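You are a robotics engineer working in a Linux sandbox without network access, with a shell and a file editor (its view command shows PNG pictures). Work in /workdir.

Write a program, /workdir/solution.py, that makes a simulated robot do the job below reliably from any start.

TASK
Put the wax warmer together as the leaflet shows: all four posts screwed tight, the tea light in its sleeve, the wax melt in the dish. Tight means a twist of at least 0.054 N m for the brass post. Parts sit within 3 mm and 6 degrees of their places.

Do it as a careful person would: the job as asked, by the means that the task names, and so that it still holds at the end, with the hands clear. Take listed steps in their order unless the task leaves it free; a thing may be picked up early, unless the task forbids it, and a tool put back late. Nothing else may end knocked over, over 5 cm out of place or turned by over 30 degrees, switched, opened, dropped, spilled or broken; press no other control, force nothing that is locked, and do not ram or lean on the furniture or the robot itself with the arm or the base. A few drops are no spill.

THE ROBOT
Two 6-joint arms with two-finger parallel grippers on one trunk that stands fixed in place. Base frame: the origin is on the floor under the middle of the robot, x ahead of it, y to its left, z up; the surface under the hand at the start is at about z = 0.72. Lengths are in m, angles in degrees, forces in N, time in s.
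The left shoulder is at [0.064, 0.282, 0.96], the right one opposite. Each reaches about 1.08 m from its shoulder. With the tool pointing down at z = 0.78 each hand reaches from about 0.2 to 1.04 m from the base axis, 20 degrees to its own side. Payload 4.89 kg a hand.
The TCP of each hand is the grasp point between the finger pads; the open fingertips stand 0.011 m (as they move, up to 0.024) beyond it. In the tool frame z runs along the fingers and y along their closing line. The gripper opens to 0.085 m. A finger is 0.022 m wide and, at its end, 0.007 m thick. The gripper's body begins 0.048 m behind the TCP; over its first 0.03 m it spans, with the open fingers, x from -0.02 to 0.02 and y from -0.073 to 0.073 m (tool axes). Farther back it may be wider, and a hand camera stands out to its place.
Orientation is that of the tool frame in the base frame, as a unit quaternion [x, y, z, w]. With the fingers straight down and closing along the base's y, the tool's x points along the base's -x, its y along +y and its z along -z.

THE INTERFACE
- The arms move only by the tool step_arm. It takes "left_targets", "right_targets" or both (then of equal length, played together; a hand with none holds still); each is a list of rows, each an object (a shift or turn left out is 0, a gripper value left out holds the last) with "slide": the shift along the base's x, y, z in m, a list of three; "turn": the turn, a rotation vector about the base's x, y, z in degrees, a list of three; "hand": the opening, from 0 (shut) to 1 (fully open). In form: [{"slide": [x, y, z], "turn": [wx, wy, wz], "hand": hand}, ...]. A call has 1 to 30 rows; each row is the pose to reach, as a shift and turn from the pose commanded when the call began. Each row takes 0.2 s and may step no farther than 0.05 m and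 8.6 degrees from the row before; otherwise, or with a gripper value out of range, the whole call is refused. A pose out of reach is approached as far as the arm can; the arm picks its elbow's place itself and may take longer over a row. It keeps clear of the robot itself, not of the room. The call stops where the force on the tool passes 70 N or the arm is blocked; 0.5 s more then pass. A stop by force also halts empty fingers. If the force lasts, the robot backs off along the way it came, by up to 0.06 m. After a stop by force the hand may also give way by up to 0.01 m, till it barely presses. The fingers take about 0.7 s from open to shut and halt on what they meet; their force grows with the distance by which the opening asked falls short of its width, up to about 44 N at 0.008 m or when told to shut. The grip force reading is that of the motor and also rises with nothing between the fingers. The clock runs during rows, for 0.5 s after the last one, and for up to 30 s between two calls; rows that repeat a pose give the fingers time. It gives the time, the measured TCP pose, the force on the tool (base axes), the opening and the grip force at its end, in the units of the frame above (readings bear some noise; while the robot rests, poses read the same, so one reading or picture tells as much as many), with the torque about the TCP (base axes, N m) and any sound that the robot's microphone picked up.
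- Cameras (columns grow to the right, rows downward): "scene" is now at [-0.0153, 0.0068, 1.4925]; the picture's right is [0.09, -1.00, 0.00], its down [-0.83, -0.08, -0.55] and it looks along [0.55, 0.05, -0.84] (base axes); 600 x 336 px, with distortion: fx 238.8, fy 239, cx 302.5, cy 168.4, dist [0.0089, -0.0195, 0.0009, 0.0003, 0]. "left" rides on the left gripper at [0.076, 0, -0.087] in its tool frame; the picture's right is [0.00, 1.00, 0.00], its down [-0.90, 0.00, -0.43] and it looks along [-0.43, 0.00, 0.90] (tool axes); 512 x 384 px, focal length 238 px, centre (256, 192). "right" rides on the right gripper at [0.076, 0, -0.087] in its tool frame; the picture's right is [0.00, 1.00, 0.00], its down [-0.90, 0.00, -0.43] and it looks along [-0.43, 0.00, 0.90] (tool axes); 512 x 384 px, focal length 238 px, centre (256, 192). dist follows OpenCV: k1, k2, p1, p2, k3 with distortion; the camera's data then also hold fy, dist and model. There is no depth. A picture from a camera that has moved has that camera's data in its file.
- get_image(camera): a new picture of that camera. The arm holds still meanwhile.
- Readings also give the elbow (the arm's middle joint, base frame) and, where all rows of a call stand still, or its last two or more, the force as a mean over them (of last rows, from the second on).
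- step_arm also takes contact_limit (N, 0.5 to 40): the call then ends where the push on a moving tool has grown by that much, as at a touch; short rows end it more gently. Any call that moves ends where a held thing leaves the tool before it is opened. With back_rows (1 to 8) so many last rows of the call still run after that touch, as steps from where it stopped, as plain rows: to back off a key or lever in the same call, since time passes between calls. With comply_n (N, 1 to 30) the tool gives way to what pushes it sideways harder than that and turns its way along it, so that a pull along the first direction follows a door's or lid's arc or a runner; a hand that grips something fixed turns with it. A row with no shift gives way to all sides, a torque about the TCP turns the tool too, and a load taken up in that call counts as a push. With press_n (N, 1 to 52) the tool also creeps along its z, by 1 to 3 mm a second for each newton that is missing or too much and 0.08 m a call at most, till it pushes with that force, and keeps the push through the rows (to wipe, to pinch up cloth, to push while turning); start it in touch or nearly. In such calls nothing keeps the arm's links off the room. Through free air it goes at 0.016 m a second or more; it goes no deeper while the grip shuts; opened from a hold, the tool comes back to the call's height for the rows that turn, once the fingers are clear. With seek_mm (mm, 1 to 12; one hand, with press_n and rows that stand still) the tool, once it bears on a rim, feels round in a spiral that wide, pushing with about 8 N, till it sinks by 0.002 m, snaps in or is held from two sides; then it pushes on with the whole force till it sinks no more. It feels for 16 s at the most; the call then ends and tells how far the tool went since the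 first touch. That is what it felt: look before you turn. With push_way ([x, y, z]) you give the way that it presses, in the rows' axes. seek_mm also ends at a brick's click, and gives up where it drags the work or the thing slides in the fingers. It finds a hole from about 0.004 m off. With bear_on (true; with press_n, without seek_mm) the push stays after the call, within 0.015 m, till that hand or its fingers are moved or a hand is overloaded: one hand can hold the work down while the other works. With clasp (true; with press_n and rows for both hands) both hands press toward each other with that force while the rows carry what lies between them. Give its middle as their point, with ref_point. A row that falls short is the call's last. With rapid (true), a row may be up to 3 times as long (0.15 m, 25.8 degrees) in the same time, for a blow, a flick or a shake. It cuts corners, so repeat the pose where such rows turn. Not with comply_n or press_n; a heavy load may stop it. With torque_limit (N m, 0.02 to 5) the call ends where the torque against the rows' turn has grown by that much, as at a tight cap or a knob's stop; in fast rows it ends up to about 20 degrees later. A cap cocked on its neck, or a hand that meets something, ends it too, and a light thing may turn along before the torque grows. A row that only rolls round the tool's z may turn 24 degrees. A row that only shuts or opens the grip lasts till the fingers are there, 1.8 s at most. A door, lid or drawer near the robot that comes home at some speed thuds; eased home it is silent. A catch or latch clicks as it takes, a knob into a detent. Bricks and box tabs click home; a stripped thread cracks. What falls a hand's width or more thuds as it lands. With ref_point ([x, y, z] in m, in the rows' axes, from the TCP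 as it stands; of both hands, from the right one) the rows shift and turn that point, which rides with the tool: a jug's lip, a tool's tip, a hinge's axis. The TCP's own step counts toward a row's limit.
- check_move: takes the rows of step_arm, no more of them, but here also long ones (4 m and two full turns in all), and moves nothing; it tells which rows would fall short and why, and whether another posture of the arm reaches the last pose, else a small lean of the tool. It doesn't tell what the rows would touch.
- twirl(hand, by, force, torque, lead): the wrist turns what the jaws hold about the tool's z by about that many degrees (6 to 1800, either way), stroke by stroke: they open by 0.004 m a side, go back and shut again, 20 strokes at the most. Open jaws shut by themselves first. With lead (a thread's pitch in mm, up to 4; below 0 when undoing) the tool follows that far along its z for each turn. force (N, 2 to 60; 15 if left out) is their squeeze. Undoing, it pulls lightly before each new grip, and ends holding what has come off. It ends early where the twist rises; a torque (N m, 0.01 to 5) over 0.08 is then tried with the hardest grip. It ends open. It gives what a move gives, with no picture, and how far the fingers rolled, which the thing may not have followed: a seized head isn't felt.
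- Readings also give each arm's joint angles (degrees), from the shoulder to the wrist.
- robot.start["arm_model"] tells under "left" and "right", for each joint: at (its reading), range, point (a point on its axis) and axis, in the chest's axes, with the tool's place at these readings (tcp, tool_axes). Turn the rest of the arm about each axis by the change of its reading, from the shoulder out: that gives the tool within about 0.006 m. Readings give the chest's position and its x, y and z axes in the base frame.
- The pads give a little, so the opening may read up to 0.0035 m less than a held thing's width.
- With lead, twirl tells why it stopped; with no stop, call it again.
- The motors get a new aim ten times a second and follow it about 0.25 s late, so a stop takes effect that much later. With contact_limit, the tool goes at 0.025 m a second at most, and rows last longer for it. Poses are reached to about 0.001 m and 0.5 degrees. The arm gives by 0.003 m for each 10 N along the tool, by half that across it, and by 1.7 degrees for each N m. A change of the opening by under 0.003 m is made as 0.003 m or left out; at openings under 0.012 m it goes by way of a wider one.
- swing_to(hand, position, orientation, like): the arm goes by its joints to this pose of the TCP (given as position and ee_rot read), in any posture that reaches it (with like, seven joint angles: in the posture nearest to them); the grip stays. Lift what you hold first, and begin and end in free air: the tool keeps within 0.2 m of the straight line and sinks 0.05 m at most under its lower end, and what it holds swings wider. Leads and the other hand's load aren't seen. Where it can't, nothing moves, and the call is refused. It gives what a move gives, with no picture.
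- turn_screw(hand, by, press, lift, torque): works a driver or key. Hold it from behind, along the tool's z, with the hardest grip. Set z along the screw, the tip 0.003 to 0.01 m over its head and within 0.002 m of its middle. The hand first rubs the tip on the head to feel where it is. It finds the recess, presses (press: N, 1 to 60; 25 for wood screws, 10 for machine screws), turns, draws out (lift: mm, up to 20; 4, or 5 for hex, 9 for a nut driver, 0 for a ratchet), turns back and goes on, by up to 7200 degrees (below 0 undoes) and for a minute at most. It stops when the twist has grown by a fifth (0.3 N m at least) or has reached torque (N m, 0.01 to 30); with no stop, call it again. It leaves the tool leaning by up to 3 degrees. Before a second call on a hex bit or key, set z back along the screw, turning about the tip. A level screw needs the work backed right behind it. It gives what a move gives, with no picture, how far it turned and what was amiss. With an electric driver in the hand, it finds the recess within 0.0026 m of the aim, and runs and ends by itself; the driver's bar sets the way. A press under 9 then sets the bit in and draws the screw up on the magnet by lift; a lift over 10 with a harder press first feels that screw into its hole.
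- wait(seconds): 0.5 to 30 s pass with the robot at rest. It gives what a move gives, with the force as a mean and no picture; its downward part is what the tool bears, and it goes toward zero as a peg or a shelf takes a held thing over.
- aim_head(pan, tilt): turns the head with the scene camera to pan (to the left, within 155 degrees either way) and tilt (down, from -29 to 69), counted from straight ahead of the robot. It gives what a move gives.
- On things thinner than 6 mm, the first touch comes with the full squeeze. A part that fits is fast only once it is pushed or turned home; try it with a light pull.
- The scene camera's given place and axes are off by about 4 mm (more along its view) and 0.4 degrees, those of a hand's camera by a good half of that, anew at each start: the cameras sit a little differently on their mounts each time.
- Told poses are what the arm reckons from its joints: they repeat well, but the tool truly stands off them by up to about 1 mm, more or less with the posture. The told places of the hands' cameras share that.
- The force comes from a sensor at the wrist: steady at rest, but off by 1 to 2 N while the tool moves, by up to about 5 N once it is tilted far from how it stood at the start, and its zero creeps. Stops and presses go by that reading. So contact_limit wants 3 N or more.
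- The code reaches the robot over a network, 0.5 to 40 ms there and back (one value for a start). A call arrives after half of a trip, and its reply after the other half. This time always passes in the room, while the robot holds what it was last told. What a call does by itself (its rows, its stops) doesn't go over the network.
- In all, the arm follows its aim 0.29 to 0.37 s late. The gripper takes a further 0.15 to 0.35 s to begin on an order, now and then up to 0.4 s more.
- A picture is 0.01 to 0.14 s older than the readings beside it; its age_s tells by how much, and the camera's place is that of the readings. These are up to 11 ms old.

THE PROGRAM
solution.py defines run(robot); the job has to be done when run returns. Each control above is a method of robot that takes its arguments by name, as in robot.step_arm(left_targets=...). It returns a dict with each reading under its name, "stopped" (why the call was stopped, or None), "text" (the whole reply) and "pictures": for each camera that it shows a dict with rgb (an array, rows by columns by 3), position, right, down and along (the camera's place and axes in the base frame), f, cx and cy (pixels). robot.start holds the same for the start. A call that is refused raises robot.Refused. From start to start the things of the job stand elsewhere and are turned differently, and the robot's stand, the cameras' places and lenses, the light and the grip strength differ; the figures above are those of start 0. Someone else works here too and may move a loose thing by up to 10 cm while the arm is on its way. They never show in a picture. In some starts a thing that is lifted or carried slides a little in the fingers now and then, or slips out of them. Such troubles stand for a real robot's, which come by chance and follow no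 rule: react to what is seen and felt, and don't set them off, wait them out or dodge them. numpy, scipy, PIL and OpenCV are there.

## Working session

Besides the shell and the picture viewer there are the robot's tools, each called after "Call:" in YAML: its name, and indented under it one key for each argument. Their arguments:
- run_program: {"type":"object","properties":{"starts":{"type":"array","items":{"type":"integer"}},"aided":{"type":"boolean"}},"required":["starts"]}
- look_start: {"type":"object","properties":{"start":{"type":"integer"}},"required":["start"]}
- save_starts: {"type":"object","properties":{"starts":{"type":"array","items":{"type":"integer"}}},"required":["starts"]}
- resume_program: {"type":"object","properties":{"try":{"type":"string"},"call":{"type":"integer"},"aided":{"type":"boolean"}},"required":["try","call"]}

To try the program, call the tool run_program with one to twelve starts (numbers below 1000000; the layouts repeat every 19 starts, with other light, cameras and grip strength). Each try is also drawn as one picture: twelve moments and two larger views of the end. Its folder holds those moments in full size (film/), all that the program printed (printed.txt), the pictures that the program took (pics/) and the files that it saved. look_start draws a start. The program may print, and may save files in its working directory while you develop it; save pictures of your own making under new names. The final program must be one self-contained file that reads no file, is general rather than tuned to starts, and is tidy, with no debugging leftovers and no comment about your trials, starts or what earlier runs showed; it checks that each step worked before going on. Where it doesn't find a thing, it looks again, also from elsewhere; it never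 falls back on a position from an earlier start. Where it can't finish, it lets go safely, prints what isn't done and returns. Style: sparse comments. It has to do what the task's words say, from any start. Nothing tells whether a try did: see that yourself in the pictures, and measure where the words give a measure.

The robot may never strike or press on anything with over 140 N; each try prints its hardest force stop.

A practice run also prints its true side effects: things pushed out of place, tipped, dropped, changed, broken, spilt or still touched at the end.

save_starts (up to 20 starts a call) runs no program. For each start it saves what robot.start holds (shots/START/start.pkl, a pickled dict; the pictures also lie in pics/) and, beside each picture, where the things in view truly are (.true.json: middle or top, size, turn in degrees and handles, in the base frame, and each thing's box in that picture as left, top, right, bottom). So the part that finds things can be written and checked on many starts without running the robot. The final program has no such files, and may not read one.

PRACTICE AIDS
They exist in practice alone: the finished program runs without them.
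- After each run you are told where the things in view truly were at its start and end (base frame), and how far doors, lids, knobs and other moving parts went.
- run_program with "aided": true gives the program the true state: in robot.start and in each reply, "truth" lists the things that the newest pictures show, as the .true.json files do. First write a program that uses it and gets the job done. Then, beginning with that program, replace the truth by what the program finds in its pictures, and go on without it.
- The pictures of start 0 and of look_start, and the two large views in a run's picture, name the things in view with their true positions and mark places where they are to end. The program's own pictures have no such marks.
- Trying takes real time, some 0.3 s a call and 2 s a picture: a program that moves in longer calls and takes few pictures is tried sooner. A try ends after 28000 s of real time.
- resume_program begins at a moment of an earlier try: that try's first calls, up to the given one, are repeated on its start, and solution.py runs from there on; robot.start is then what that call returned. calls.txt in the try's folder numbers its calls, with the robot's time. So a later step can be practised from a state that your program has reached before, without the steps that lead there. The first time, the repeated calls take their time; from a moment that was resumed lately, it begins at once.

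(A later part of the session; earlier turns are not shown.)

```bash
cd /workdir && sed -n 1,300p dev/p5_job.py
```

```text
# ---------------------------------------------------------------- the job

SEEN, SURE = 0.45, 0.6  # shares of a thing's edges that a picture bears out
HOVER = 0.055
TRIES = 10


class Job:
    def __init__(self, robot):
        self.robot, self.arm, self.bench = robot, Arm(robot, 'right'), Bench()
        self.lens = np.array([0.076, 0.0, -0.087]), self.arm.axes.T @ camera_pose(robot.start['pictures']['right'])[1]
        self.holding = self.held = None  # the held part's name, and its pose in the tool frame

    # -- looking

    def look(self):
        arm = self.arm
        picture = self.robot.get_image(camera='right')['pictures']['right']
        spheres = hand_spheres(arm.width)
        spheres = spheres[spheres[:, 2] > -0.09]
        blockers = np.c_[arm.position + spheres[:, :3] @ arm.axes.T, 1.3 * spheres[:, 3]]
        return View(picture, (arm.position + arm.axes @ self.lens[0], arm.axes @ self.lens[1]), blockers)

    def tour(self, poses):
        """A picture from each of these poses that the arm can get to."""
        for position, axes in poses:
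            try:
                self.arm.travel(self.bench.obstacles(), position, axes, hand=None if self.held else 0.085)
            except NoWay:
                continue
            yield self.look()

    def overviews(self):
        stations = (-0.13, -0.22, 0), (-0.1, -0.08, 30), (-0.08, -0.42, -10), (-0.2, -0.25, 0), (-0.05, -0.2, 70)
        return self.tour((self.bench.rack.at([x, y, 0.3]), aim(rad(heading))) for x, y, heading in stations)

    def close_views(self, place, height):
        """Pictures of a place from three sides."""
        outward, obstacles, poses = bearing(place - self.arm.root), self.bench.obstacles(), []
        for roll in (110, 0, -110):
            options = [(np.r_[place[:2], self.bench.floor + height + rise] - back * way(heading), aim(heading, rad(pitch)))
                       for heading in outward + rad(roll) * np.array([1, 0.7, 0.45])
                       for rise, back, pitch in ((0, 0.015, 0), (0, 0.04, 15), (0.03, 0.08, 25))]
            poses += [pose for pose in options if self.arm.clearance(obstacles, *pose, 0.085) > 0.02][:1]
        return list(self.tour(poses))

    def find_rack(self):
        """Finds the rack and the leaflet behind it."""
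        bench, first = self.bench, View(self.robot.start['pictures']['scene'])
        places = lattice(np.arange(0.45, 0.95, 0.005), np.arange(-0.1, 0.5, 0.005), BENCH)
        for view in self.tour((np.array([0.49, y, 1.06]), aim(0, rad(pitch))) for y, pitch in ((0.02, 25), (0.06, 10), (-0.05, 35))):
            for guess in spot([first, view], MODELS['rack'], places, count=3):
                bench.rack = guess
                bench.rack = fit([view], scan([view], bench.filled_rack(), 0.025))
                if bench.rack.support > 0.35:
                    sheet = MODELS['leaflet']
                    behind = bench.rack.position + lattice(np.arange(0.02, 0.12, 0.003), np.arange(-0.32, -0.06, 0.003), 0)
                    turns = [(spin(angle), sheet.face.mean(0)[2]) for angle in rad(ticks(8, 1))]
                    for bench.leaflet in spot([first, view], sheet, behind + sheet.face.mean(0) * [1, 1, 0], turns, 1):
                        return
            bench.rack = None
        raise Trouble('the rack or the leaflet is not to be seen')

    def calibrate(self):
        """Finds the base, and from four views of it the camera's true seat on the hand and the bench's height."""
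        bench, arm = self.bench, self.arm
        for view in self.overviews():
            bench.base = None
            bench.survey(view)
            for guess in bench.guesses('base', bench.mask(view, []))[:1]:
                bench.base, sightings = guess, []
                for roll, pitch, height in ((0, -25, 0.09), (-100, 0, 0.08), (0, 30, 0.07), (100, 0, 0.08)) * 3:
                    heading = bearing(bench.base.position - arm.root) + rad(roll)
                    arm.travel(bench.obstacles(), bench.base.position + height * UP, aim(heading, rad(pitch)))
                    view = self.look()
                    found = fit([view], scan([view], bench.warmer(), 0.015, spins(45, 3)), rise=0.005)
                    if found.support < SEEN:
                        break
                    bench.base = replace(found, position=np.r_[found.position[:2], bench.floor])
                    sightings = sightings[-3:] + [(view, found)]
                    if len(sightings) == 4:
                        mount, base, misfit = calibrate(sightings)
                        if misfit < 3:
                            self.lens = self.lens[0] + self.lens[1] @ mount[:3], self.lens[1] @ turn(mount[3:])
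                            bench.base, bench.floor = base, base.position[2]
                            bench.rack.position[2] = bench.floor
                            return
        raise Trouble('the base is not to be seen')

    @staticmethod
    def sight(view, thing, cover=(), turning=False):
        """The thing as a close picture shows it at or about its last place; None if it is not there."""
        found = fit([view], scan([view], thing, 0.015, spins(6 * turning, 2), cover), cover=cover)
        if found.support < SURE:
            places = thing.middle + lattice(ticks(0.13, 0.004), ticks(0.13, 0.004), 0)
            for guess in [found] * turning + spot([view], thing.model, places, [(thing.axes, 0.0)], 2):
                other = fit([view], scan([view], guess, 0.012, spins(180 * turning, 4), cover), cover=cover)
                if other.support > max(found.support, SEEN) + 0.05:
                    found = other
        return found if found.support > SEEN else None

    def sight_warmer(self):
        """Brings the base's place up to date; tells whether it was still where the arm took it to be."""
        bench, before = self.bench, self.bench.base
        others = self.tour((before.position + [x, y, 0.2], aim(bearing(before.position - self.arm.root)))
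                           for x, y in ((0, 0), (0.05, 0.05), (-0.03, 0.1), (-0.03, -0.1), (-0.1, 0)))
        for moved, view in enumerate(chain([self.look()], others)):
            found = self.sight(view, bench.warmer(), [self.carried()] if self.held else [], turning=True)
            if found:
                bench.base = found
                return not moved and gap(found.position, before.position) < 0.01 and abs(wrap(found.yaw - before.yaw)) < 0.2
        raise Trouble('the base is not to be seen')

    def inspect(self, name, place):
        """The part's pose, however it lies about this place; None if it is not there."""
        bench = self.bench
        for _ in range(2):
            near_warmer = gap(place, bench.base.position) < 0.12
            views = self.close_views(place, 0.13 + near_warmer * (0.02 + 0.3 * PARTS[name].seat))
            if len(views) < 2:
                return None
            if near_warmer:
                cover = [] if name == 'post' else [bench.seat(name)]
                warmer = fit(views, scan(views, bench.warmer(), 0.008, spins(6, 2), cover), cover=cover)
                if warmer.support > 0.3:
                    bench.base = warmer
                else:
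                    self.sight_warmer()
                if name != 'post' and (found := bench.in_seat(name, views)):
                    return found
            found = bench.make_out(name, views, place)
            if not found or found.support < 0.3:
                return None
            place, off = found.middle, gap(found.middle, place)
            if off < 0.045:
                break
        return found if found.support > 0.4 else None

    def locate(self, name):
        """Finds the part: standing on the bench or, if it has been handled, wherever it has ended up."""
        bench, views = self.bench, []
        if name in bench.astray:
            bench.loose.pop(name, None)
        for view in self.overviews():
            if name in bench.survey(view):
                return bench.loose[name]
            if name in bench.astray and not views and (found := self.inspect(name, bench.astray[name])):
                return found
            views.append(bench.mask(view, bench.lookalikes(name)))
        hints = spot(views, MODELS[name], bench.places(0.005), bench.rests(name), 3) if views else []
        for place in [hint.middle for hint in hints] + [bench.base.position]:
            if found := self.inspect(name, place):
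                bench.astray[name] = found.middle
                return found
        raise Trouble(f'the {name} is not to be seen')

    # -- handling

    def carried(self):
        """The held thing, in the base frame."""
        arm = self.arm
        return Thing(self.held.model, arm.position + arm.axes @ self.held.position, arm.axes @ self.held.axes)

    def has_hold(self):
        return self.arm.width > PARTS[self.holding].grip - 0.005

    def check_hold(self):
        if not self.has_hold():
            raise Trouble(f'the {self.holding} has left the fingers')

    def best(self, obstacles, positions, axes, costs, width, heights):
        """Which of the poses is cheapest, given room at these heights over it; also that room."""
        arm, positions, axes = self.arm, np.array(positions), np.array(axes)
        room = np.min([arm.clearance(obstacles, positions + height * UP, axes, width, load=np.zeros((0, 4)))
                       for height in heights], axis=0)
        merit = 30 * np.minimum(room, 0.04) + 70 * np.minimum(room, 0.025) + 200 * np.minimum(room, 0.006)
        choice = int(np.argmax(merit - costs - 0.1 * np.abs(arm.posture(positions, axes)[2])))
        if room[choice] < -0.03:
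            raise NoWay('there is no room for the hand')
        return choice, room[choice]

    def plan_grasp(self, name, thing):
        part, ring = PARTS[name], name == 'top ring'
        heights, pitches = [part.tips], [0] if ring else [0, 15, 25, 35, 40, 45, 50, -15, -25, -35, -45]
        if name == 'post':
            pitches = range(30, 70, 5) if thing.upright else [*range(-130, -39, 10), *range(30, 131, 10)]
            heights += [] if thing.upright else [0.008, 0.028, 0.041, 0.067]
        options, costs = [], []
        for height, pitch in product(heights, pitches):
            axes = aim(QUARTER / 2, rad(pitch))
            position = (height + 0.008) * UP + (0.008 - tip_reach(part.grip)) * axes[:, 2] + 0.0364 * ring * axes[:, 1]
            for angle in np.arange(0, 360, 90 if ring else 5):
                turned = replace(thing, axes=thing.axes @ spin(rad(angle)))
                frame = turned.axes @ axes
                if frame[2, 2] < -0.3 and (ring or abs(frame[2, 1]) < 0.1):
                    lowest = (turned.at(position) + tip_reach(part.grip) * frame[:, 2])[2] - 0.011 * abs(frame[2, 0])
                    lift = max(0.0, self.bench.floor + 0.0012 - lowest)
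                    options.append(Grasp(turned, position + lift * turned.axes[2], axes, 0.0, 0.0))
                    costs.append(0.04 * abs(pitch) + 2 * (pitch != 0) - 1.2 * (name == 'post' and -76 < pitch < 0) + 100 * lift
                                 + 30 * abs(height - part.tips) + 10 * abs(frame[2, 1]) + 0.1 * (3 - np.trace(frame.T @ self.arm.axes)))
        if not options:
            raise NoWay(f'the {name} lies so that it cannot be gripped')
        poses = [each.thing.at(each.position) for each in options], [each.thing.axes @ each.axes for each in options]
        for spare in (0.016 if ring or name == 'post' else 0.022, 0.009):
            choice, room = self.best(self.bench.obstacles(name), *poses, np.array(costs), part.grip + spare, (0, 0.025, HOVER))
            if room > 0.01:
                break
        return options[choice]._replace(width=part.grip + spare, room=room)

    def sight_again(self, name, thing):
        """The part as it is seen from just over it, or None."""
        bench, view = self.bench, self.look()
        if name in bench.astray:
            return thing if fit([view], thing, 0.001, 0.01, [bench.warmer()]).support > 0.25 else None
        if name != 'post':
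            return self.sight(view, thing, [bench.warmer()], turning=name == 'top ring')
        slot = int(np.argmin(np.linalg.norm(bench.rack.at(SLOTS) - thing.position, axis=1)))
        rack = fit([view], scan([view], bench.filled_rack(slot), 0.012))
        if rack.support < SEEN:
            return None
        bench.rack = rack
        return replace(thing, position=rack.at(SLOTS[slot]))

    def pick(self, name, thing):
        arm, bench, part = self.arm, self.bench, PARTS[name]
        for _ in range(4):
            bench.loose[name] = thing
            planned, position, axes, width, _ = self.plan_grasp(name, thing)
            arm.travel(bench.obstacles(), planned.at(position) + HOVER * UP, planned.axes @ axes, hand=width)
            thing = self.sight_again(name, planned)
            if thing is None:
                bench.letdowns.append(planned.position)
                raise Trouble(f'the {name} is not where it seemed to be')
            if gap(planned.position, thing.position) < 0.008 and np.trace(planned.axes.T @ thing.axes) > 2.98:
                break
        else:
            raise Trouble(f'the {name} does not stay in one place')
        bench.loose[name], bench.astray[name] = thing, thing.middle
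        goal, frame = thing.at(position), thing.axes @ axes
        arm.line(goal + 0.04 * UP, frame)
        arm.settle(goal + 0.04 * UP, frame)
        if arm.touch(goal, frame, step=0.005, force=6):
            raise Trouble(f'the fingers met something on their way round the {name}')
        arm.settle(goal, frame)
        if abs(arm.close() - part.grip) > 0.004:
            raise Trouble(f'the fingers did not close on the {name}')
        foot = (thing.position - arm.position) @ arm.axes
        self.holding = name
        self.held = Thing(thing.model, np.r_[foot[0], -position @ axes[:, 1], foot[2]], arm.axes.T @ thing.axes)
        rings = [circle(max(0.0, part.radius - 0.007), z, 12 if part.radius > 0.01 else 1)
                 for z in np.linspace(0.007, part.height - 0.007, 1 + int(part.height / 0.014))]
        arm.load = np.pad(self.held.at(np.vstack(rings)), ((0, 0), (0, 1)), constant_values=0.008)
        del bench.loose[name]
        arm.line(arm.position + 0.045 * UP, frame, step=0.012)
        self.check_hold()

    def pose_for(self, position, axes):
        """The tool's pose that puts the held thing there."""
        frame = axes @ self.held.axes.T
        return position - frame @ self.held.position, frame

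    def release(self, rise):
        arm, name = self.arm, self.holding
        self.bench.astray[name] = self.carried().middle
        self.holding, self.held, arm.load = None, None, arm.load[:0]
        arm.open(PARTS[name].grip + (0.018 if name == 'post' else 0.008))
        arm.line(arm.position + rise * UP, step=0.015)

    def set_down(self):
        """Puts the held thing on a free, handy spot of the bench: upright, unless it is a post that is lying."""
        arm, bench, name = self.arm, self.bench, self.holding
        obstacles, now, height = bench.obstacles(), self.carried(), PARTS[name].height / 2
        centre, pitch = self.held.at(height * UP), np.arctan2(-self.held.axes[0, 2], -self.held.axes[2, 2])
        if name == 'post' and not now.upright:
            pitch, height = wrap(pitch + QUARTER, np.pi), POST_RADIUS
        places = bench.places(0.025, inset=0.08)
        places = places[places[:, 0] < bench.rack.position[0] - 0.04]
        room = obstacles.distance(places + 0.005 * UP)
        frames = [aim(heading, pitch) for heading in rad(ticks(170, 20))]
        poses = [(place + height * UP - frame @ centre, frame)
                 for place in places[room >= min(0.09, np.quantile(room, 0.9))] for frame in frames]
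        costs = [5 * gap(place, now.position) + 2 * gap(place, arm.root) + 0.2 * (3 - np.trace(frame.T @ arm.axes))
                 for place, frame in poses]
        choice, _ = self.best(obstacles, *zip(*poses), np.array(costs), PARTS[name].grip + 0.01, (0.003, HOVER))
        position, axes = poses[choice]
        arm.travel(obstacles, position + 0.03 * UP, axes)
        self.check_hold()
        arm.touch(position - 0.006 * UP, axes, step=0.002)
        bench.loose[name] = self.carried()
        self.release(HOVER)

    def feel_in(self, position, axes):
        """Lowers the held thing into its seat, which lies lower than the rim round it."""
        arm, name = self.arm, self.holding
        rim, ahead = PARTS[name].rim, bearing(axes[:, 1]) + QUARTER
        level, start = rim, 0.018
        for far, angle in ((0, 0), (2.5, 0), (2.5, 180), (0, 0), (2.5, 60), (2.5, 240), (2.5, 120), (2.5, 300), (5, 0), (5, 180)):
            aimed = position + 0.001 * far * way(ahead + rad(angle))
```

```bash
cd /workdir && sed -n 300,560p dev/p5_job.py; cat dev/wrap.py; cat solution.py
```

```text
            aimed = position + 0.001 * far * way(ahead + rad(angle))
            arm.settle(aimed + start * UP, axes)
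            met = arm.touch(aimed - 0.005 * UP, axes)
            self.check_hold()
            if not met:
                raise Trouble(f'the {name} met nothing')
            if name == 'wax melt':
                return
            level = max(level, arm.position[2] - position[2])
            if arm.position[2] - position[2] > level - 0.7 * rim:
                arm.stir()
            height = arm.position[2] - position[2]
            if height < level - rim / 2:
                return
            start = height + rim + 0.003
            arm.line(np.r_[arm.position[:2], position[2] + start], axes, step=0.006)
        raise Trouble(f'the {name} does not go in')

    def place(self, holes=(None,)):
        """Puts the held thing in its seat; a post goes into the handiest of the holes, which is given back."""
        arm, bench, name = self.arm, self.bench, self.holding
        part = PARTS[name]
        above = 0.03 if name == 'post' else max(0.103 - part.seat, 0.008) + 0.025
        options = list(product(holes, rad(np.arange(0, 360, 10.0 if name == 'post' else 90.0))))

        def pose(hole, angle):
            seat = bench.seat(name, hole)
            return self.pose_for(seat.position, seat.axes @ spin(angle))

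        for _ in range(4):
            poses = [pose(*option) for option in options]
            costs = [0.2 * (3 - np.trace(frame.T @ arm.axes)) - 10 * bench.seat(name, hole).position[0]
                     for (hole, _), (_, frame) in zip(options, poses)]
            choice, room = self.best(bench.obstacles('base'), *zip(*poses), np.array(costs), part.grip + 0.01, (0, above))
            if room < -0.015:
                raise NoWay(f'there is no room to put the {name} in')
            position, axes = poses[choice]
            arm.travel(bench.obstacles(), position + above * UP - 0.8 * part.radius * unit(axes[:, 0] * [1, 1, 0]), axes)
            self.check_hold()
            if self.sight_warmer():
                break
        else:
            raise Trouble('the base does not stay in one place')
        position, axes = pose(*options[choice])
        arm.line(position + above * UP, axes, step=0.015)
        arm.settle(position + above * UP, axes)
        arm.touch(position + (0.018 + part.rim) * UP, axes, step=0.005, force=5)
        self.check_hold()
        self.feel_in(position, axes)
        self.release(0.045 if name == 'post' else above + 0.02)
        return options[choice][0]

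    def make_room(self, name, thing):
        """Moves the nearest loose part away if it keeps the fingers from the thing; tells whether it did."""
        bench = self.bench
        if name not in bench.astray or self.plan_grasp(name, thing).room > 0:
            return False
        gaps = {other: gap(each.position, thing.middle) - PARTS[other].radius
                for other, each in bench.loose.items() if other != name}
        if min(gaps.values(), default=1) > PARTS[name].radius + 0.025:
            return False
        bench.loose[name] = thing
        nearest = min(gaps, key=gaps.get)
        self.pick(nearest, bench.loose[nearest])
        self.set_down()
        del bench.astray[nearest]
        return True

    # -- the posts

    def set_post(self):
        """Stands a post in a free hole: one that has gone astray, else the next from the rack."""
        bench = self.bench
        holes = [hole for hole in range(len(HOLES)) if hole not in bench.posts]
        if 'post' not in bench.astray:
            slot = bench.stock.pop(0)
            try:
                self.pick('post', Thing(MODELS['post'], bench.rack.at(SLOTS[slot]), np.eye(3)))
            finally:
                if 'post' not in bench.astray:
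                    bench.stock.append(slot)
        else:
            post = self.locate('post')
            for hole in holes:
                if post.upright and np.linalg.norm(post.position - bench.seat('post', hole).position + 0.002 * UP) < 0.004:
                    bench.posts[hole] = PARTS['post'].seat
                    return
            if self.make_room('post', post):
                return
            self.pick('post', post)
        if -self.held.position @ self.held.axes[:, 2] < 0.035 or self.held.axes[2, 2] > -0.24:
            self.set_down()
        else:
            bench.posts[self.place(holes)] = PARTS['post'].seat

    def tighten(self, hole):
        arm, bench = self.arm, self.bench
        rolls = rad(np.arange(162, -163, -9.0))
        height = (SHOULDER - 0.024 + tip_reach(0.012)) * UP
        for _ in range(4):
            grasp = bench.seat('post', hole).position + height
            headings = arm.posture(grasp[None], aim(0)[None])[1][0] + rolls
            foot = bench.posts.pop(hole)
            room = arm.clearance(bench.obstacles(), [grasp] * len(rolls), [aim(heading) for heading in headings], 0.022)
            bench.posts[hole] = foot
            free = max(np.split(np.arange(len(rolls)), np.flatnonzero(room < 0.006)), key=len)
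            free = free[room[free] >= 0.006]
            if len(free) < 10:
                raise NoWay('there is no room to turn the post')
            first, last = headings[free[0]], headings[free[-1]]
            arm.travel(bench.obstacles(), grasp + 0.04 * UP, aim(first), hand=0.03)
            if self.sight_warmer():
                break
        else:
            raise Trouble('the base does not stay in one place')
        grasp = bench.seat('post', hole).position + height
        bench.astray['post'] = grasp
        del bench.posts[hole]
        arm.settle(grasp + 0.04 * UP, aim(first))
        if arm.touch(grasp, aim(first), step=0.005, force=6):
            raise Trouble('the fingers met something on their way round the post')
        arm.settle(grasp, aim(first))
        twist = self.screw(first, last)
        print(f'Post {len(bench.posts) + 1} is tight: {twist:.3f} N m.')
        bench.posts[hole] = SCREWED_IN
        del bench.astray['post']
        arm.open(0.03)
        arm.line(arm.position + 0.05 * UP)

    def screw(self, first, last):
        """Turns the post between the fingers in, in strokes from the first heading to the last; gives the final twist."""
        arm, turned = self.arm, 0.0
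        zero = np.mean([arm.call('wait', seconds=0.5)['right_moment'][2] for _ in range(6)])

        def heading():
            return np.degrees(arm.unfold(arm.position, arm.axes)[5])

        def grip(need):
            if heading() - np.degrees(last) < need:
                arm.open(0.022)
                back = np.degrees(first) - heading()
                arm.rows([{'turn': [0, 0, angle]} for angle in [*np.linspace(0, back, int(back / 23) + 2)[1:], back]])
            if arm.width > 0.016 and abs(arm.close() - PARTS['post'].grip) > 0.004:
                raise Trouble('the fingers did not close on the post')

        for _ in range(30):
            grip(50)
            before, (step, limit) = heading(), (23, 0.07) if turned < 1150 else (11, 0.05)
            angles = np.arange(step, before - np.degrees(last) + 3, step)
            stopped = arm.rows([{'turn': [0, 0, -angle]} for angle in angles], torque_limit=limit, press_n=5)['stopped']
            turned += before - heading()
            if stopped or turned > 1600:
                grip(40)
                twists = []
                while len(twists) < 3 or len(twists) < 12 and 0.025 < np.mean(twists[-3:]) < 1.6 * TIGHT:
                    arm.rows([{'turn': [0, 0, -3]}] * 2, press_n=8, bear_on=True)
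                    twists.append(arm.reading('moment')[2] - zero)
                if np.mean(twists[-3:]) >= 1.6 * TIGHT:
                    return np.mean(twists[-3:])
                if len(twists) == 12 and np.mean(twists[4:]) > 1.15 * TIGHT:
                    return np.mean(twists[4:])
            if turned > 2300:
                break
        raise Trouble('the post does not come tight')

    def mount_post(self):
        """Takes one post a step further; tells whether it is tight."""
        for hole, foot in self.bench.posts.items():
            if foot != SCREWED_IN:
                self.tighten(hole)
                return True
        self.set_post()
        return False

    # -- the other parts

    def fit_part(self, name):
        """Takes the part a step further; tells whether it is seen to sit in its place."""
        bench, thing = self.bench, self.locate(name)
        off = thing.position - bench.seat(name).position
        if np.hypot(*off[:2]) < 0.0025 and abs(off[2]) < 0.0025 and thing.axes[2, 2] > np.cos(rad(5)):
            print(f'The {name} is in its place, {1000 * np.linalg.norm(off):.1f} mm off.')
            bench.fitted.append(name)
            del bench.astray[name]
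            return True
        if not self.make_room(name, thing):
            self.pick(name, thing)
            if self.held.axes[2, 2] > -0.99:
                self.set_down()
            else:
                self.place()
        return False

    # -- troubles

    def regroup(self):
        """Gets the hand empty and clear."""
        arm, clear = self.arm, self.bench.floor + 0.14
        arm.call('wait', seconds=1)
        if not self.held:
            arm.open(arm.width + 0.012)
        elif not self.has_hold():
            self.release(0.0)
        arm.line(np.r_[arm.position[:2], max(arm.position[2], clear)], step=0.015)
        if self.held:
            self.set_down()

    def persist(self, step, *arguments):
        """Repeats a step until it tells that it is done, getting clear after each trouble."""
        troubled = False
        for _ in range(TRIES):
            try:
                if troubled:
                    self.regroup()
                troubled = False
                if step(*arguments):
                    return
            except Trouble as trouble:
                print(f'Trouble: {trouble}.')
                troubled = True
        raise Trouble('too many tries')

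    def assemble(self):
        left = Arm(self.robot, 'left')
        left.line(np.r_[left.position[:2], 1.13], step=0.04)
        left.line(np.array([0.22, 0.22, 1.13]), aim(0), step=0.04)
        self.find_rack()
        self.calibrate()
        for _ in HOLES:
            self.persist(self.mount_post)
        for name in list(PARTS)[1:]:
            self.persist(self.fit_part, name)

    def withdraw(self):
        arm = self.arm
        try:
            if self.held:
                self.regroup()
        except Trouble:
            if self.held:
                arm.touch(np.r_[arm.position[:2], self.bench.floor], step=0.004)
                self.release(HOVER)
        arm.open(arm.width + 0.012)
        arm.line(np.r_[arm.position[:2], max(arm.position[2], self.bench.floor + 0.24)])


def run(robot):
    job = Job(robot)
    try:
        job.assemble()
        print('The wax warmer is assembled.')
    except (Trouble, robot.Refused) as trouble:
        posts = len(HOLES) - list(job.bench.posts.values()).count(SCREWED_IN)
        missing = [f'{posts} of the posts'] * (posts > 0) + [name for name in list(PARTS)[1:] if name not in job.bench.fitted]
        print(f'Gave up ({trouble}). Not done: {", ".join(missing)}.')
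    job.withdraw()


# ---- dev wrapper
import pickle, traceback, sys, time
_N = {'tea light': 'tea light', 'sleeve': 'amber glass sleeve', 'top ring': 'top ring', 'dish': 'melt dish', 'wax melt': 'wax melt', 'base': 'warmer base', 'post': 'brass post'}
np.set_printoptions(precision=1, suppress=True, linewidth=220)
class _D: n = 0; truth = []; job = None; last = {}; r = None
def log(*a):
    t = _D.job.arm.state['t'] if _D.job else 0
    with open('log.txt', 'a') as f: f.write('%6.1f ' % t + ' '.join(str(x) for x in a) + '\n')
_print = print
def print(*a):
    log('PRINT', *a, 'call', _D.r.calls)
    if not a[0].startswith(('Post', 'The ')) or 'assembled' in a[0]: _print(*a)
class _R:
    def __init__(s, r): s.r = r; s.start = r.start; s.Refused = r.Refused; s.calls = 0; _D.r = s
    def __getattr__(s, k):
        def f(**a):
            r = getattr(s.r, k)(**a); s.calls += 1
            for l in r.get('text', '').split('\n'):
                if 'sound' in l or 'heard' in l or 'microphone' in l: log('SOUND', l)
            if k == 'get_image':
                cam = a['camera']; q = dict(r['pictures'][cam]); q['truth'] = _D.truth = r.get('truth', []); j = _D.job
                q['state'] = {x: v for x, v in j.arm.state.items() if x not in ('pictures', 'arm_model', 'truth')}
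                q['rgb'] = cv2.imencode('.png', q['rgb'])[1]; q['lens'] = j.lens; q['job'] = _dump(j)
                tag = '_'.join([fr.name for fr in traceback.extract_stack() if fr.name in vars(Job) and fr.name not in ('look', 'persist', 'tour', 'assemble')][-2:])
                pickle.dump(q, open('%03d_%s.pkl' % (_D.n, tag), 'wb')); log('pic', _D.n, tag, 'call', s.calls); _D.n += 1
                for t in _D.truth:
                    if t['name'] in _N.values() and t['name'] != 'brass post' or 'leaflet' in t['name']:
                        o = _D.last.get(t['name'])
                        if o and gap(o['centre'], t['centre']) > 0.006: log('   truth moved', t['name'], o['centre'], t['centre'], o.get('yaw'), t.get('yaw'), 'tilt', t.get('tilt'))
                        _D.last[t['name']] = t
            elif r.get('stopped') and ('contact_limit' not in a and 'torque_limit' not in a or 'left the tool' in r['stopped']): log('STOP', r['stopped'], 'call', s.calls)
            return r
        return f
def _dump(j):
    T = lambda t: t and (t.position, t.axes, t.support)
    b = j.bench
    return dict(floor=b.floor, rack=T(b.rack), leaflet=T(b.leaflet), base=T(b.base), stock=list(b.stock), posts=dict(b.posts), loose={k: T(v) for k, v in b.loose.items()}, fitted=list(b.fitted), held=T(j.held), holding=j.holding, astray=dict(b.astray), load=j.arm.load)
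def _err(t, name=None):
    if not isinstance(t, Thing): return t
    name = name or next((k for k, m in MODELS.items() if m.shape is t.model.shape), 'base' if t.model.colour is CLAY else 'rack')
    c = [x for x in _D.truth if x['name'] == _N.get(name)]
    s = '%s s%.2f %s tilt %.1f' % (name, t.support, np.round(t.position * 1000, 1), np.degrees(np.arccos(min(1, t.axes[2, 2]))))
    if c:
        m = t.at([0, 0, PARTS[name].height / 2 if name in PARTS else 0.013])
        x = min(c, key=lambda x: gap(x['centre'], m))
        s += ' err %s true tilt %s' % ((m - x['centre']) * 1000, x.get('tilt', 0))
        if name in ('base', 'top ring'): s += ' yaw %.0f' % np.degrees(wrap(t.yaw - rad(x['yaw'] + 45), QUARTER))
    return s
def _trace(cls, name, after):
    f = getattr(cls, name); static = isinstance(vars(cls)[name], staticmethod)
    def w(*a, **k):
        t0 = time.process_time(); r = f(*a, **k); dt = time.process_time() - t0
        log(name, after(a[0], a[1:], r), 'cpu %.0f' % dt if dt > 5 else ''); return r
    setattr(cls, name, staticmethod(w) if static else w)
_trace(Job, 'find_rack', lambda s, a, r: (s.bench.rack.position * 1000, round(s.bench.rack.support, 2), s.bench.leaflet.position * 1000, round(np.degrees(s.bench.leaflet.yaw)), round(s.bench.leaflet.support, 2)))
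_trace(Job, 'calibrate', lambda s, a, r: ((s.lens[0] - [0.076, 0, -0.087]) * 1000, round(s.bench.floor, 4)))
_trace(Bench, 'survey', lambda s, a, r: '; '.join(k + ' %.2f' % v.support + _err(v).partition('err')[2].partition('true')[0] for k, v in s.loose.items()))
_trace(Bench, 'make_out', lambda s, a, r: '%d views %s' % (len(a[1]), _err(r)))
_trace(Bench, 'in_seat', lambda s, a, r: _err(r))
_trace(Job, 'sight', lambda s, a, r: _err(r)); _trace(Job, 'sight_again', lambda s, a, r: _err(r))
_trace(Job, 'best', lambda s, a, r: 'room %.3f tool %s heading %.0f' % (r[1], np.round(np.array(a[2][r[0]])[:, 2] * 10), np.degrees(bearing(-np.array(a[2][r[0]])[:, 0]))))
_trace(Job, 'plan_grasp', lambda s, a, r: '%s at %s pitch %.0f w %.3f room %.3f' % (a[0], r.position * 1000, np.degrees(np.arctan2(r.axes[:, 2] @ way(np.array(QUARTER / 2)), -r.axes[2, 2])), r.width, r.room))
_trace(Arm, 'touch', lambda s, a, r: (r, (s.position - a[0]) * 1000, s.reading('ft_force'), s.width))
_trace(Arm, 'close', lambda s, a, r: (r, s.reading('finger_force')))
_trace(Job, 'pick', lambda s, a, r: a[0]); _trace(Job, 'place', lambda s, a, r: r); _trace(Job, 'set_down', lambda s, a, r: a); _trace(Job, 'make_room', lambda s, a, r: r)
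_stir = Arm.stir
def _stir2(s):
    p = s.position; _stir(s); log('stir', (s.position - p) * 1000, s.reading('ft_force'))
Arm.stir = _stir2
_rows = Arm.rows
def _rows2(s, rows, **k):
    r = _rows(s, rows, **k)
    if 'press_n' in k and 'turn' in rows[-1]: log('   turn', len(rows), rows[-1]['turn'][2], bool(r['stopped']), 'h %.0f' % np.degrees(s.unfold(s.position, s.axes)[5]), 'M', s.reading('moment')[2], 'z %.4f' % s.position[2], s.reading('ft_force'))
    return r
Arm.rows = _rows2
_init = Job.__init__
def _init2(s, robot): _init(s, robot); _D.job = s
Job.__init__ = _init2
_run = run
def run(robot):
    try: _run(_R(robot))
    except Exception: log(traceback.format_exc()); _print(traceback.format_exc()[-200:])
import numpy as np
def run(robot):
    def seq(n,**k):
        o=[]
        for _ in range(n):
            r=robot.step_arm(right_targets=[{'turn':[0,0,-3]}]*2,**k); o.append(r['right_moment'][2])
        print(k,np.round(np.mean(o[2:]),3),o,r['right_position'],r['right_ft_force'])
    seq(12,press_n=8,bear_on=True)
    seq(12,press_n=3,bear_on=True)
    seq(12,press_n=1,bear_on=True)
    seq(12,press_n=14,bear_on=True)
    robot.step_arm(right_targets=[{'hand':0.3}]*3)
    print(np.mean([robot.wait(seconds=0.5)['right_moment'][2] for _ in range(12)]))
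    robot.get_image(camera='right')
```

Call:
resume_program:
  try: "022_start51"
  call: 285
  aided: true

```text
start 51: the program ran to its end; ended at 595 s after 62 calls; force stops 0; side effects: none; picture: runs/024_start51/film.png
truly, at the start (base frame, m): warmer base middle [0.542, 0.106, 0.733], turned 93.0 degrees; tea light middle [0.475, -0.044, 0.728], turned -161.0 degrees; amber glass sleeve middle [0.57, 0.271, 0.743], turned -172.0 degrees; top ring middle [0.647, -0.04, 0.727], turned -91.0 degrees; melt dish middle [0.449, -0.194, 0.732], turned 89.0 degrees; wax melt middle [0.576, -0.18, 0.73], turned -81.0 degrees; brass post middle [0.69, 0.337, 0.769], turned -90.0 degrees; brass post middle [0.69, 0.289, 0.769], turned -90.0 degrees; brass post middle [0.69, 0.241, 0.769], turned -90.0 degrees; brass post middle [0.69, 0.193, 0.769], turned -90.0 degrees; wax warmer leaflet middle [0.844, 0.044, 0.848], turned -88.0 degrees; wax melt box middle [0.475, -0.335, 0.736], turned -88.0 degrees; address label middle [0.668, -0.415, 0.795], turned -90.0 degrees; lid middle [0.63, 0.703, 0.929], turned -90.0 degrees; pigment jar middle [0.63, 0.703, 0.884], turned -90.0 degrees; cedar candle tin middle [0.56, -0.41, 0.741], turned -90.0 degrees
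truly, at the end (base frame, m): warmer base middle [0.538, 0.106, 0.733], turned 84.0 degrees; tea light middle [0.475, -0.044, 0.728], turned -161.0 degrees; amber glass sleeve middle [0.57, 0.271, 0.743], turned -172.0 degrees; top ring middle [0.647, -0.04, 0.727], turned -91.0 degrees; melt dish middle [0.449, -0.194, 0.732], turned 89.0 degrees; brass post middle [0.569, 0.131, 0.778], turned 44.0 degrees; brass post middle [0.506, 0.081, 0.778], turned -127.0 degrees; brass post middle [0.513, 0.137, 0.778], turned -134.0 degrees; brass post middle [0.563, 0.074, 0.778], turned -121.0 degrees; wax warmer leaflet middle [0.844, 0.044, 0.848], turned -88.0 degrees
{'press_n': 8, 'bear_on': True} 0.041 [0.03, 0.04, 0.04, 0.05, 0.05, 0.08, 0.05, 0.05, 0.06, 0.05, 0.04, -0.06] [0.5702, 0.1308, 0.8027] [0.1, -1.9, 7.0]
{'press_n': 3, 'bear_on': True} 0.073 [0.07, 0.08, 0.1, 0.05, 0.06, 0.06, 0.08, 0.08, 0.08, 0.09, 0.07, 0.06] [0.5695, 0.1299, 0.8019] [-0.3, -0.3, 3.2]
{'press_n': 1, 'bear_on': True} 0.068 [0.06, 0.08, 0.05, 0.08, 0.07, 0.05, 0.07, 0.06, 0.09, 0.08, 0.09, 0.04] [0.5693, 0.13, 0.8021] [-1.0, -3.9, 0.8]
{'press_n': 14, 'bear_on': True} 0.033 [0.03, 0.03, 0.06, 0.05, 0.03, 0.02, 0.02, 0.02, 0.04, 0.04, 0.03, 0.02] [0.5691, 0.1309, 0.7986] [-2.9, -3.7, 12.2]
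-0.025000000000000005
```

```bash
cd /workdir && for d in runs/022_start*; do echo -n "$d: "; grep -h "is tight" $d/log.txt | sed 's/.*tight: \([0-9.]*\).*/\1/' | tr '\n' ' '; grep -h "^ *[0-9.]* close" $d/log.txt | head -3 | tail -1 | awk '{print $3,$4}'; done; grep -n "turn\|tight\|sight base\|sight " runs/022_start51/log.txt | sed -n 1,75p
```

```text
runs/022_start49: 0.092 0.093 0.092 0.105 (0.012, 42.2)
runs/022_start50: 0.093 0.088 0.095 0.092 (0.0121, 29.5)
runs/022_start51: 0.070 0.087 0.087 0.064 (0.0118, 23.6)
runs/022_start52: 0.100 0.087 0.092 0.095 (0.0121, 42.9)
runs/022_start53: 0.087 0.097 0.092 0.093 (0.0119, 23.1)
runs/022_start54: 0.087 0.088 0.090 0.087 (0.012, 34.5)
runs/022_start55: 0.074 0.117 0.066 0.088 (0.012, 22.7)
runs/022_start56: 0.087 0.087 0.088 0.095 (0.012, 27.2)
runs/022_start57: 0.087 0.110 0.107 0.097 (0.012, 43.5)
runs/022_start59: 0.087 0.093 0.088 0.088 (0.0119, 32.6)
runs/022_start60: 0.088 0.095 0.102 0.095 (0.012, 40.1)
runs/022_start61: 0.095 0.070 0.088 0.092 (0.012, 32.0)
19:  52.4 sight base s0.59 [541.9 107.2 720.1] tilt 0.0 err [-0.1  1.2  0.1] true tilt 0 yaw 0 
23:  76.6 pic 8 tighten_sight_warmer call 36
24:  76.6 sight base s0.78 [542.2 106.6 720.1] tilt 0.0 err [0.2 0.6 0.1] true tilt 0 yaw -0 
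27:  98.2    turn 14 -322.0 False h -127 M 0.02 z 0.8152 [1.9, 0.0, 3.3]
29: 109.4    turn 14 -322.0 False h -126 M 0.01 z 0.8122 [-1.0, -3.8, 4.7]
31: 120.7    turn 14 -322.0 False h -127 M 0.01 z 0.8093 [1.9, -2.7, 3.8]
33: 131.7    turn 14 -322.0 False h -126 M 0.0 z 0.8065 [1.6, -0.5, 5.6]
35: 141.7    turn 29 -319.0 True h 54 M -0.08 z 0.8039 [-0.5, -0.5, 0.0]
36: 142.7    turn 2 -3 False h 52 M 0.08 z 0.8038 [-3.3, -3.0, 12.7]
37: 143.7    turn 2 -3 False h 49 M 0.07 z 0.8038 [-2.9, -2.0, 9.0]
38: 144.7    turn 2 -3 False h 46 M 0.08 z 0.8038 [-2.6, -1.7, 8.4]
39: 145.8    turn 2 -3 False h 43 M 0.09 z 0.8038 [-1.6, -1.7, 6.1]
40: 146.8    turn 2 -3 False h 40 M 0.07 z 0.8038 [-2.0, -2.2, 8.6]
41: 147.8    turn 2 -3 False h 37 M 0.08 z 0.8036 [0.4, -1.5, 7.6]
42: 148.8    turn 2 -3 False h 34 M 0.09 z 0.8035 [0.0, -1.1, 8.1]
43: 149.9    turn 2 -3 False h 31 M 0.07 z 0.8034 [0.6, -1.1, 7.5]
44: 150.9    turn 2 -3 False h 28 M 0.06 z 0.8033 [-0.3, -0.9, 8.5]
45: 151.9    turn 2 -3 False h 25 M 0.09 z 0.8029 [0.2, -1.5, 7.5]
46: 153.0    turn 2 -3 False h 22 M 0.1 z 0.8028 [0.1, -1.3, 7.5]
47: 154.0    turn 2 -3 False h 19 M 0.08 z 0.8028 [0.4, -1.7, 7.8]
48: 154.0 PRINT Post 1 is tight: 0.070 N m. call 79
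58: 178.0 sight base s0.61 [543.7 107.1 720.1] tilt 0.0 err [0.7 1.1 0.1] true tilt 0 yaw -0 
62: 202.0 pic 11 tighten_sight_warmer call 109
63: 202.0 sight base s0.74 [542.6 106.5 720. ] tilt 0.0 err [-0.4  0.5  0. ] true tilt 0 yaw 0 
66: 225.4    turn 14 -322.0 False h -120 M 0.02 z 0.8154 [-2.3, -1.4, 4.3]
68: 236.2    turn 14 -322.0 False h -120 M 0.0 z 0.8123 [-1.7, 2.0, 3.2]
70: 246.5    turn 14 -322.0 False h -120 M 0.01 z 0.8089 [-1.6, -0.4, 4.2]
72: 257.1    turn 14 -322.0 False h -120 M 0.02 z 0.8062 [-0.6, -1.0, 4.6]
74: 267.3    turn 29 -319.0 True h 63 M -0.07 z 0.8040 [-1.1, -0.4, 0.2]
75: 268.4    turn 2 -3 False h 60 M 0.07 z 0.8040 [-2.0, -1.8, 10.5]
76: 269.4    turn 2 -3 False h 57 M 0.07 z 0.8040 [-2.3, -1.3, 8.4]
77: 270.4    turn 2 -3 False h 54 M 0.07 z 0.8040 [-1.9, -1.9, 8.4]
78: 271.4    turn 2 -3 False h 51 M 0.08 z 0.8040 [-1.9, -1.4, 9.1]
79: 272.5    turn 2 -3 False h 48 M 0.09 z 0.8039 [-1.4, -2.2, 8.8]
80: 272.5 PRINT Post 2 is tight: 0.087 N m. call 145
90: 292.6 sight base s0.66 [542.6 106.9 720. ] tilt 0.0 err [0.6 0.9 0. ] true tilt 0 yaw -0 
94: 314.6 pic 14 tighten_sight_warmer call 170
95: 314.6 sight base s0.76 [542.1 106.4 719.7] tilt 0.0 err [ 0.1  0.4 -0.3] true tilt 0 yaw -0 
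98: 336.6    turn 14 -322.0 False h -124 M 0.01 z 0.8156 [-2.2, -3.6, 4.7]
100: 346.9    turn 14 -322.0 False h -124 M 0.01 z 0.8124 [-1.7, -1.1, 4.4]
102: 357.5    turn 14 -322.0 False h -124 M 0.01 z 0.8093 [-1.4, -1.2, 4.6]
104: 368.5    turn 14 -322.0 False h -124 M 0.01 z 0.8061 [-0.7, -1.1, 4.2]
106: 380.4    turn 29 -319.0 True h 64 M -0.07 z 0.8038 [0.0, -0.4, -0.1]
107: 381.5    turn 2 -3 False h 61 M 0.06 z 0.8037 [-2.1, -2.0, 11.5]
108: 382.5    turn 2 -3 False h 58 M 0.05 z 0.8037 [-2.1, -1.9, 9.1]
109: 383.5    turn 2 -3 False h 55 M 0.06 z 0.8037 [-1.9, -2.0, 9.1]
110: 384.5    turn 2 -3 False h 52 M 0.05 z 0.8037 [-1.5, -1.3, 8.6]
111: 385.6    turn 2 -3 False h 49 M 0.07 z 0.8036 [-0.6, -1.2, 8.4]
112: 386.6    turn 2 -3 False h 46 M 0.04 z 0.8035 [1.0, -0.6, 8.1]
113: 387.6    turn 2 -3 False h 43 M 0.04 z 0.8034 [1.4, -1.3, 8.0]
114: 388.6    turn 2 -3 False h 40 M 0.06 z 0.8034 [0.9, -1.5, 8.3]
115: 389.7    turn 2 -3 False h 37 M 0.09 z 0.8033 [0.6, -2.1, 8.0]
116: 390.7    turn 2 -3 False h 34 M 0.0 z 0.8033 [0.9, -1.3, 8.4]
117: 391.8    turn 2 -3 False h 31 M 0.07 z 0.8032 [1.6, -0.8, 5.6]
118: 392.8    turn 2 -3 False h 28 M 0.07 z 0.8031 [0.9, -1.6, 8.3]
119: 396.6    turn 14 -154.0 True h -94 M -0.13 z 0.8016 [1.9, -2.1, 0.9]
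121: 403.6    turn 2 -3 False h 195 M 0.06 z 0.8013 [-3.0, -1.7, 10.9]
122: 404.6    turn 2 -3 False h 192 M 0.07 z 0.8013 [-2.0, -0.8, 6.6]
123: 405.6    turn 2 -3 False h 189 M 0.1 z 0.8012 [-2.3, -1.1, 6.7]
124: 406.7    turn 2 -3 False h 186 M 0.07 z 0.8010 [-1.9, -1.4, 6.8]
125: 407.7    turn 2 -3 False h 183 M 0.06 z 0.8008 [-2.1, -1.3, 6.7]
126: 408.7    turn 2 -3 False h 180 M 0.06 z 0.8007 [-1.5, -3.8, 7.2]
127: 409.8    turn 2 -3 False h 177 M 0.07 z 0.8006 [-2.2, -4.2, 9.2]
128: 410.8    turn 2 -3 False h 174 M 0.07 z 0.8008 [-1.8, -3.6, 6.4]
129: 411.8    turn 2 -3 False h 172 M 0.13 z 0.8007 [-2.0, -4.0, 6.9]
130: 411.8 PRINT Post 3 is tight: 0.087 N m. call 226
140: 442.7 sight base s0.68 [538.4 102.9 719.8] tilt 0.0 err [-0.6 -0.1 -0.2] true tilt 0 yaw 0 
144: 471.9 pic 17 tighten_sight_warmer call 258
145: 471.9 sight base s0.71 [538.3 103.4 719.8] tilt 0.0 err [-0.7  0.4 -0.2] true tilt 0 yaw 0 
148: 488.9    turn 14 -322.0 False h -123 M -0.01 z 0.8157 [1.6, -0.4, 3.8]
150: 499.7    turn 14 -322.0 False h -123 M -0.01 z 0.8125 [-0.8, -1.9, 4.1]
152: 510.0    turn 14 -322.0 False h -123 M -0.01 z 0.8093 [-1.1, -1.3, 5.6]
154: 520.9    turn 14 -322.0 False h -123 M -0.01 z 0.8057 [-1.9, -2.3, 6.3]
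156: 531.8    turn 29 -319.0 True h 60 M -0.09 z 0.8030 [0.1, -1.3, 0.1]
157: 532.8    turn 2 -3 False h 58 M 0.02 z 0.8029 [-2.3, -3.2, 9.9]
```

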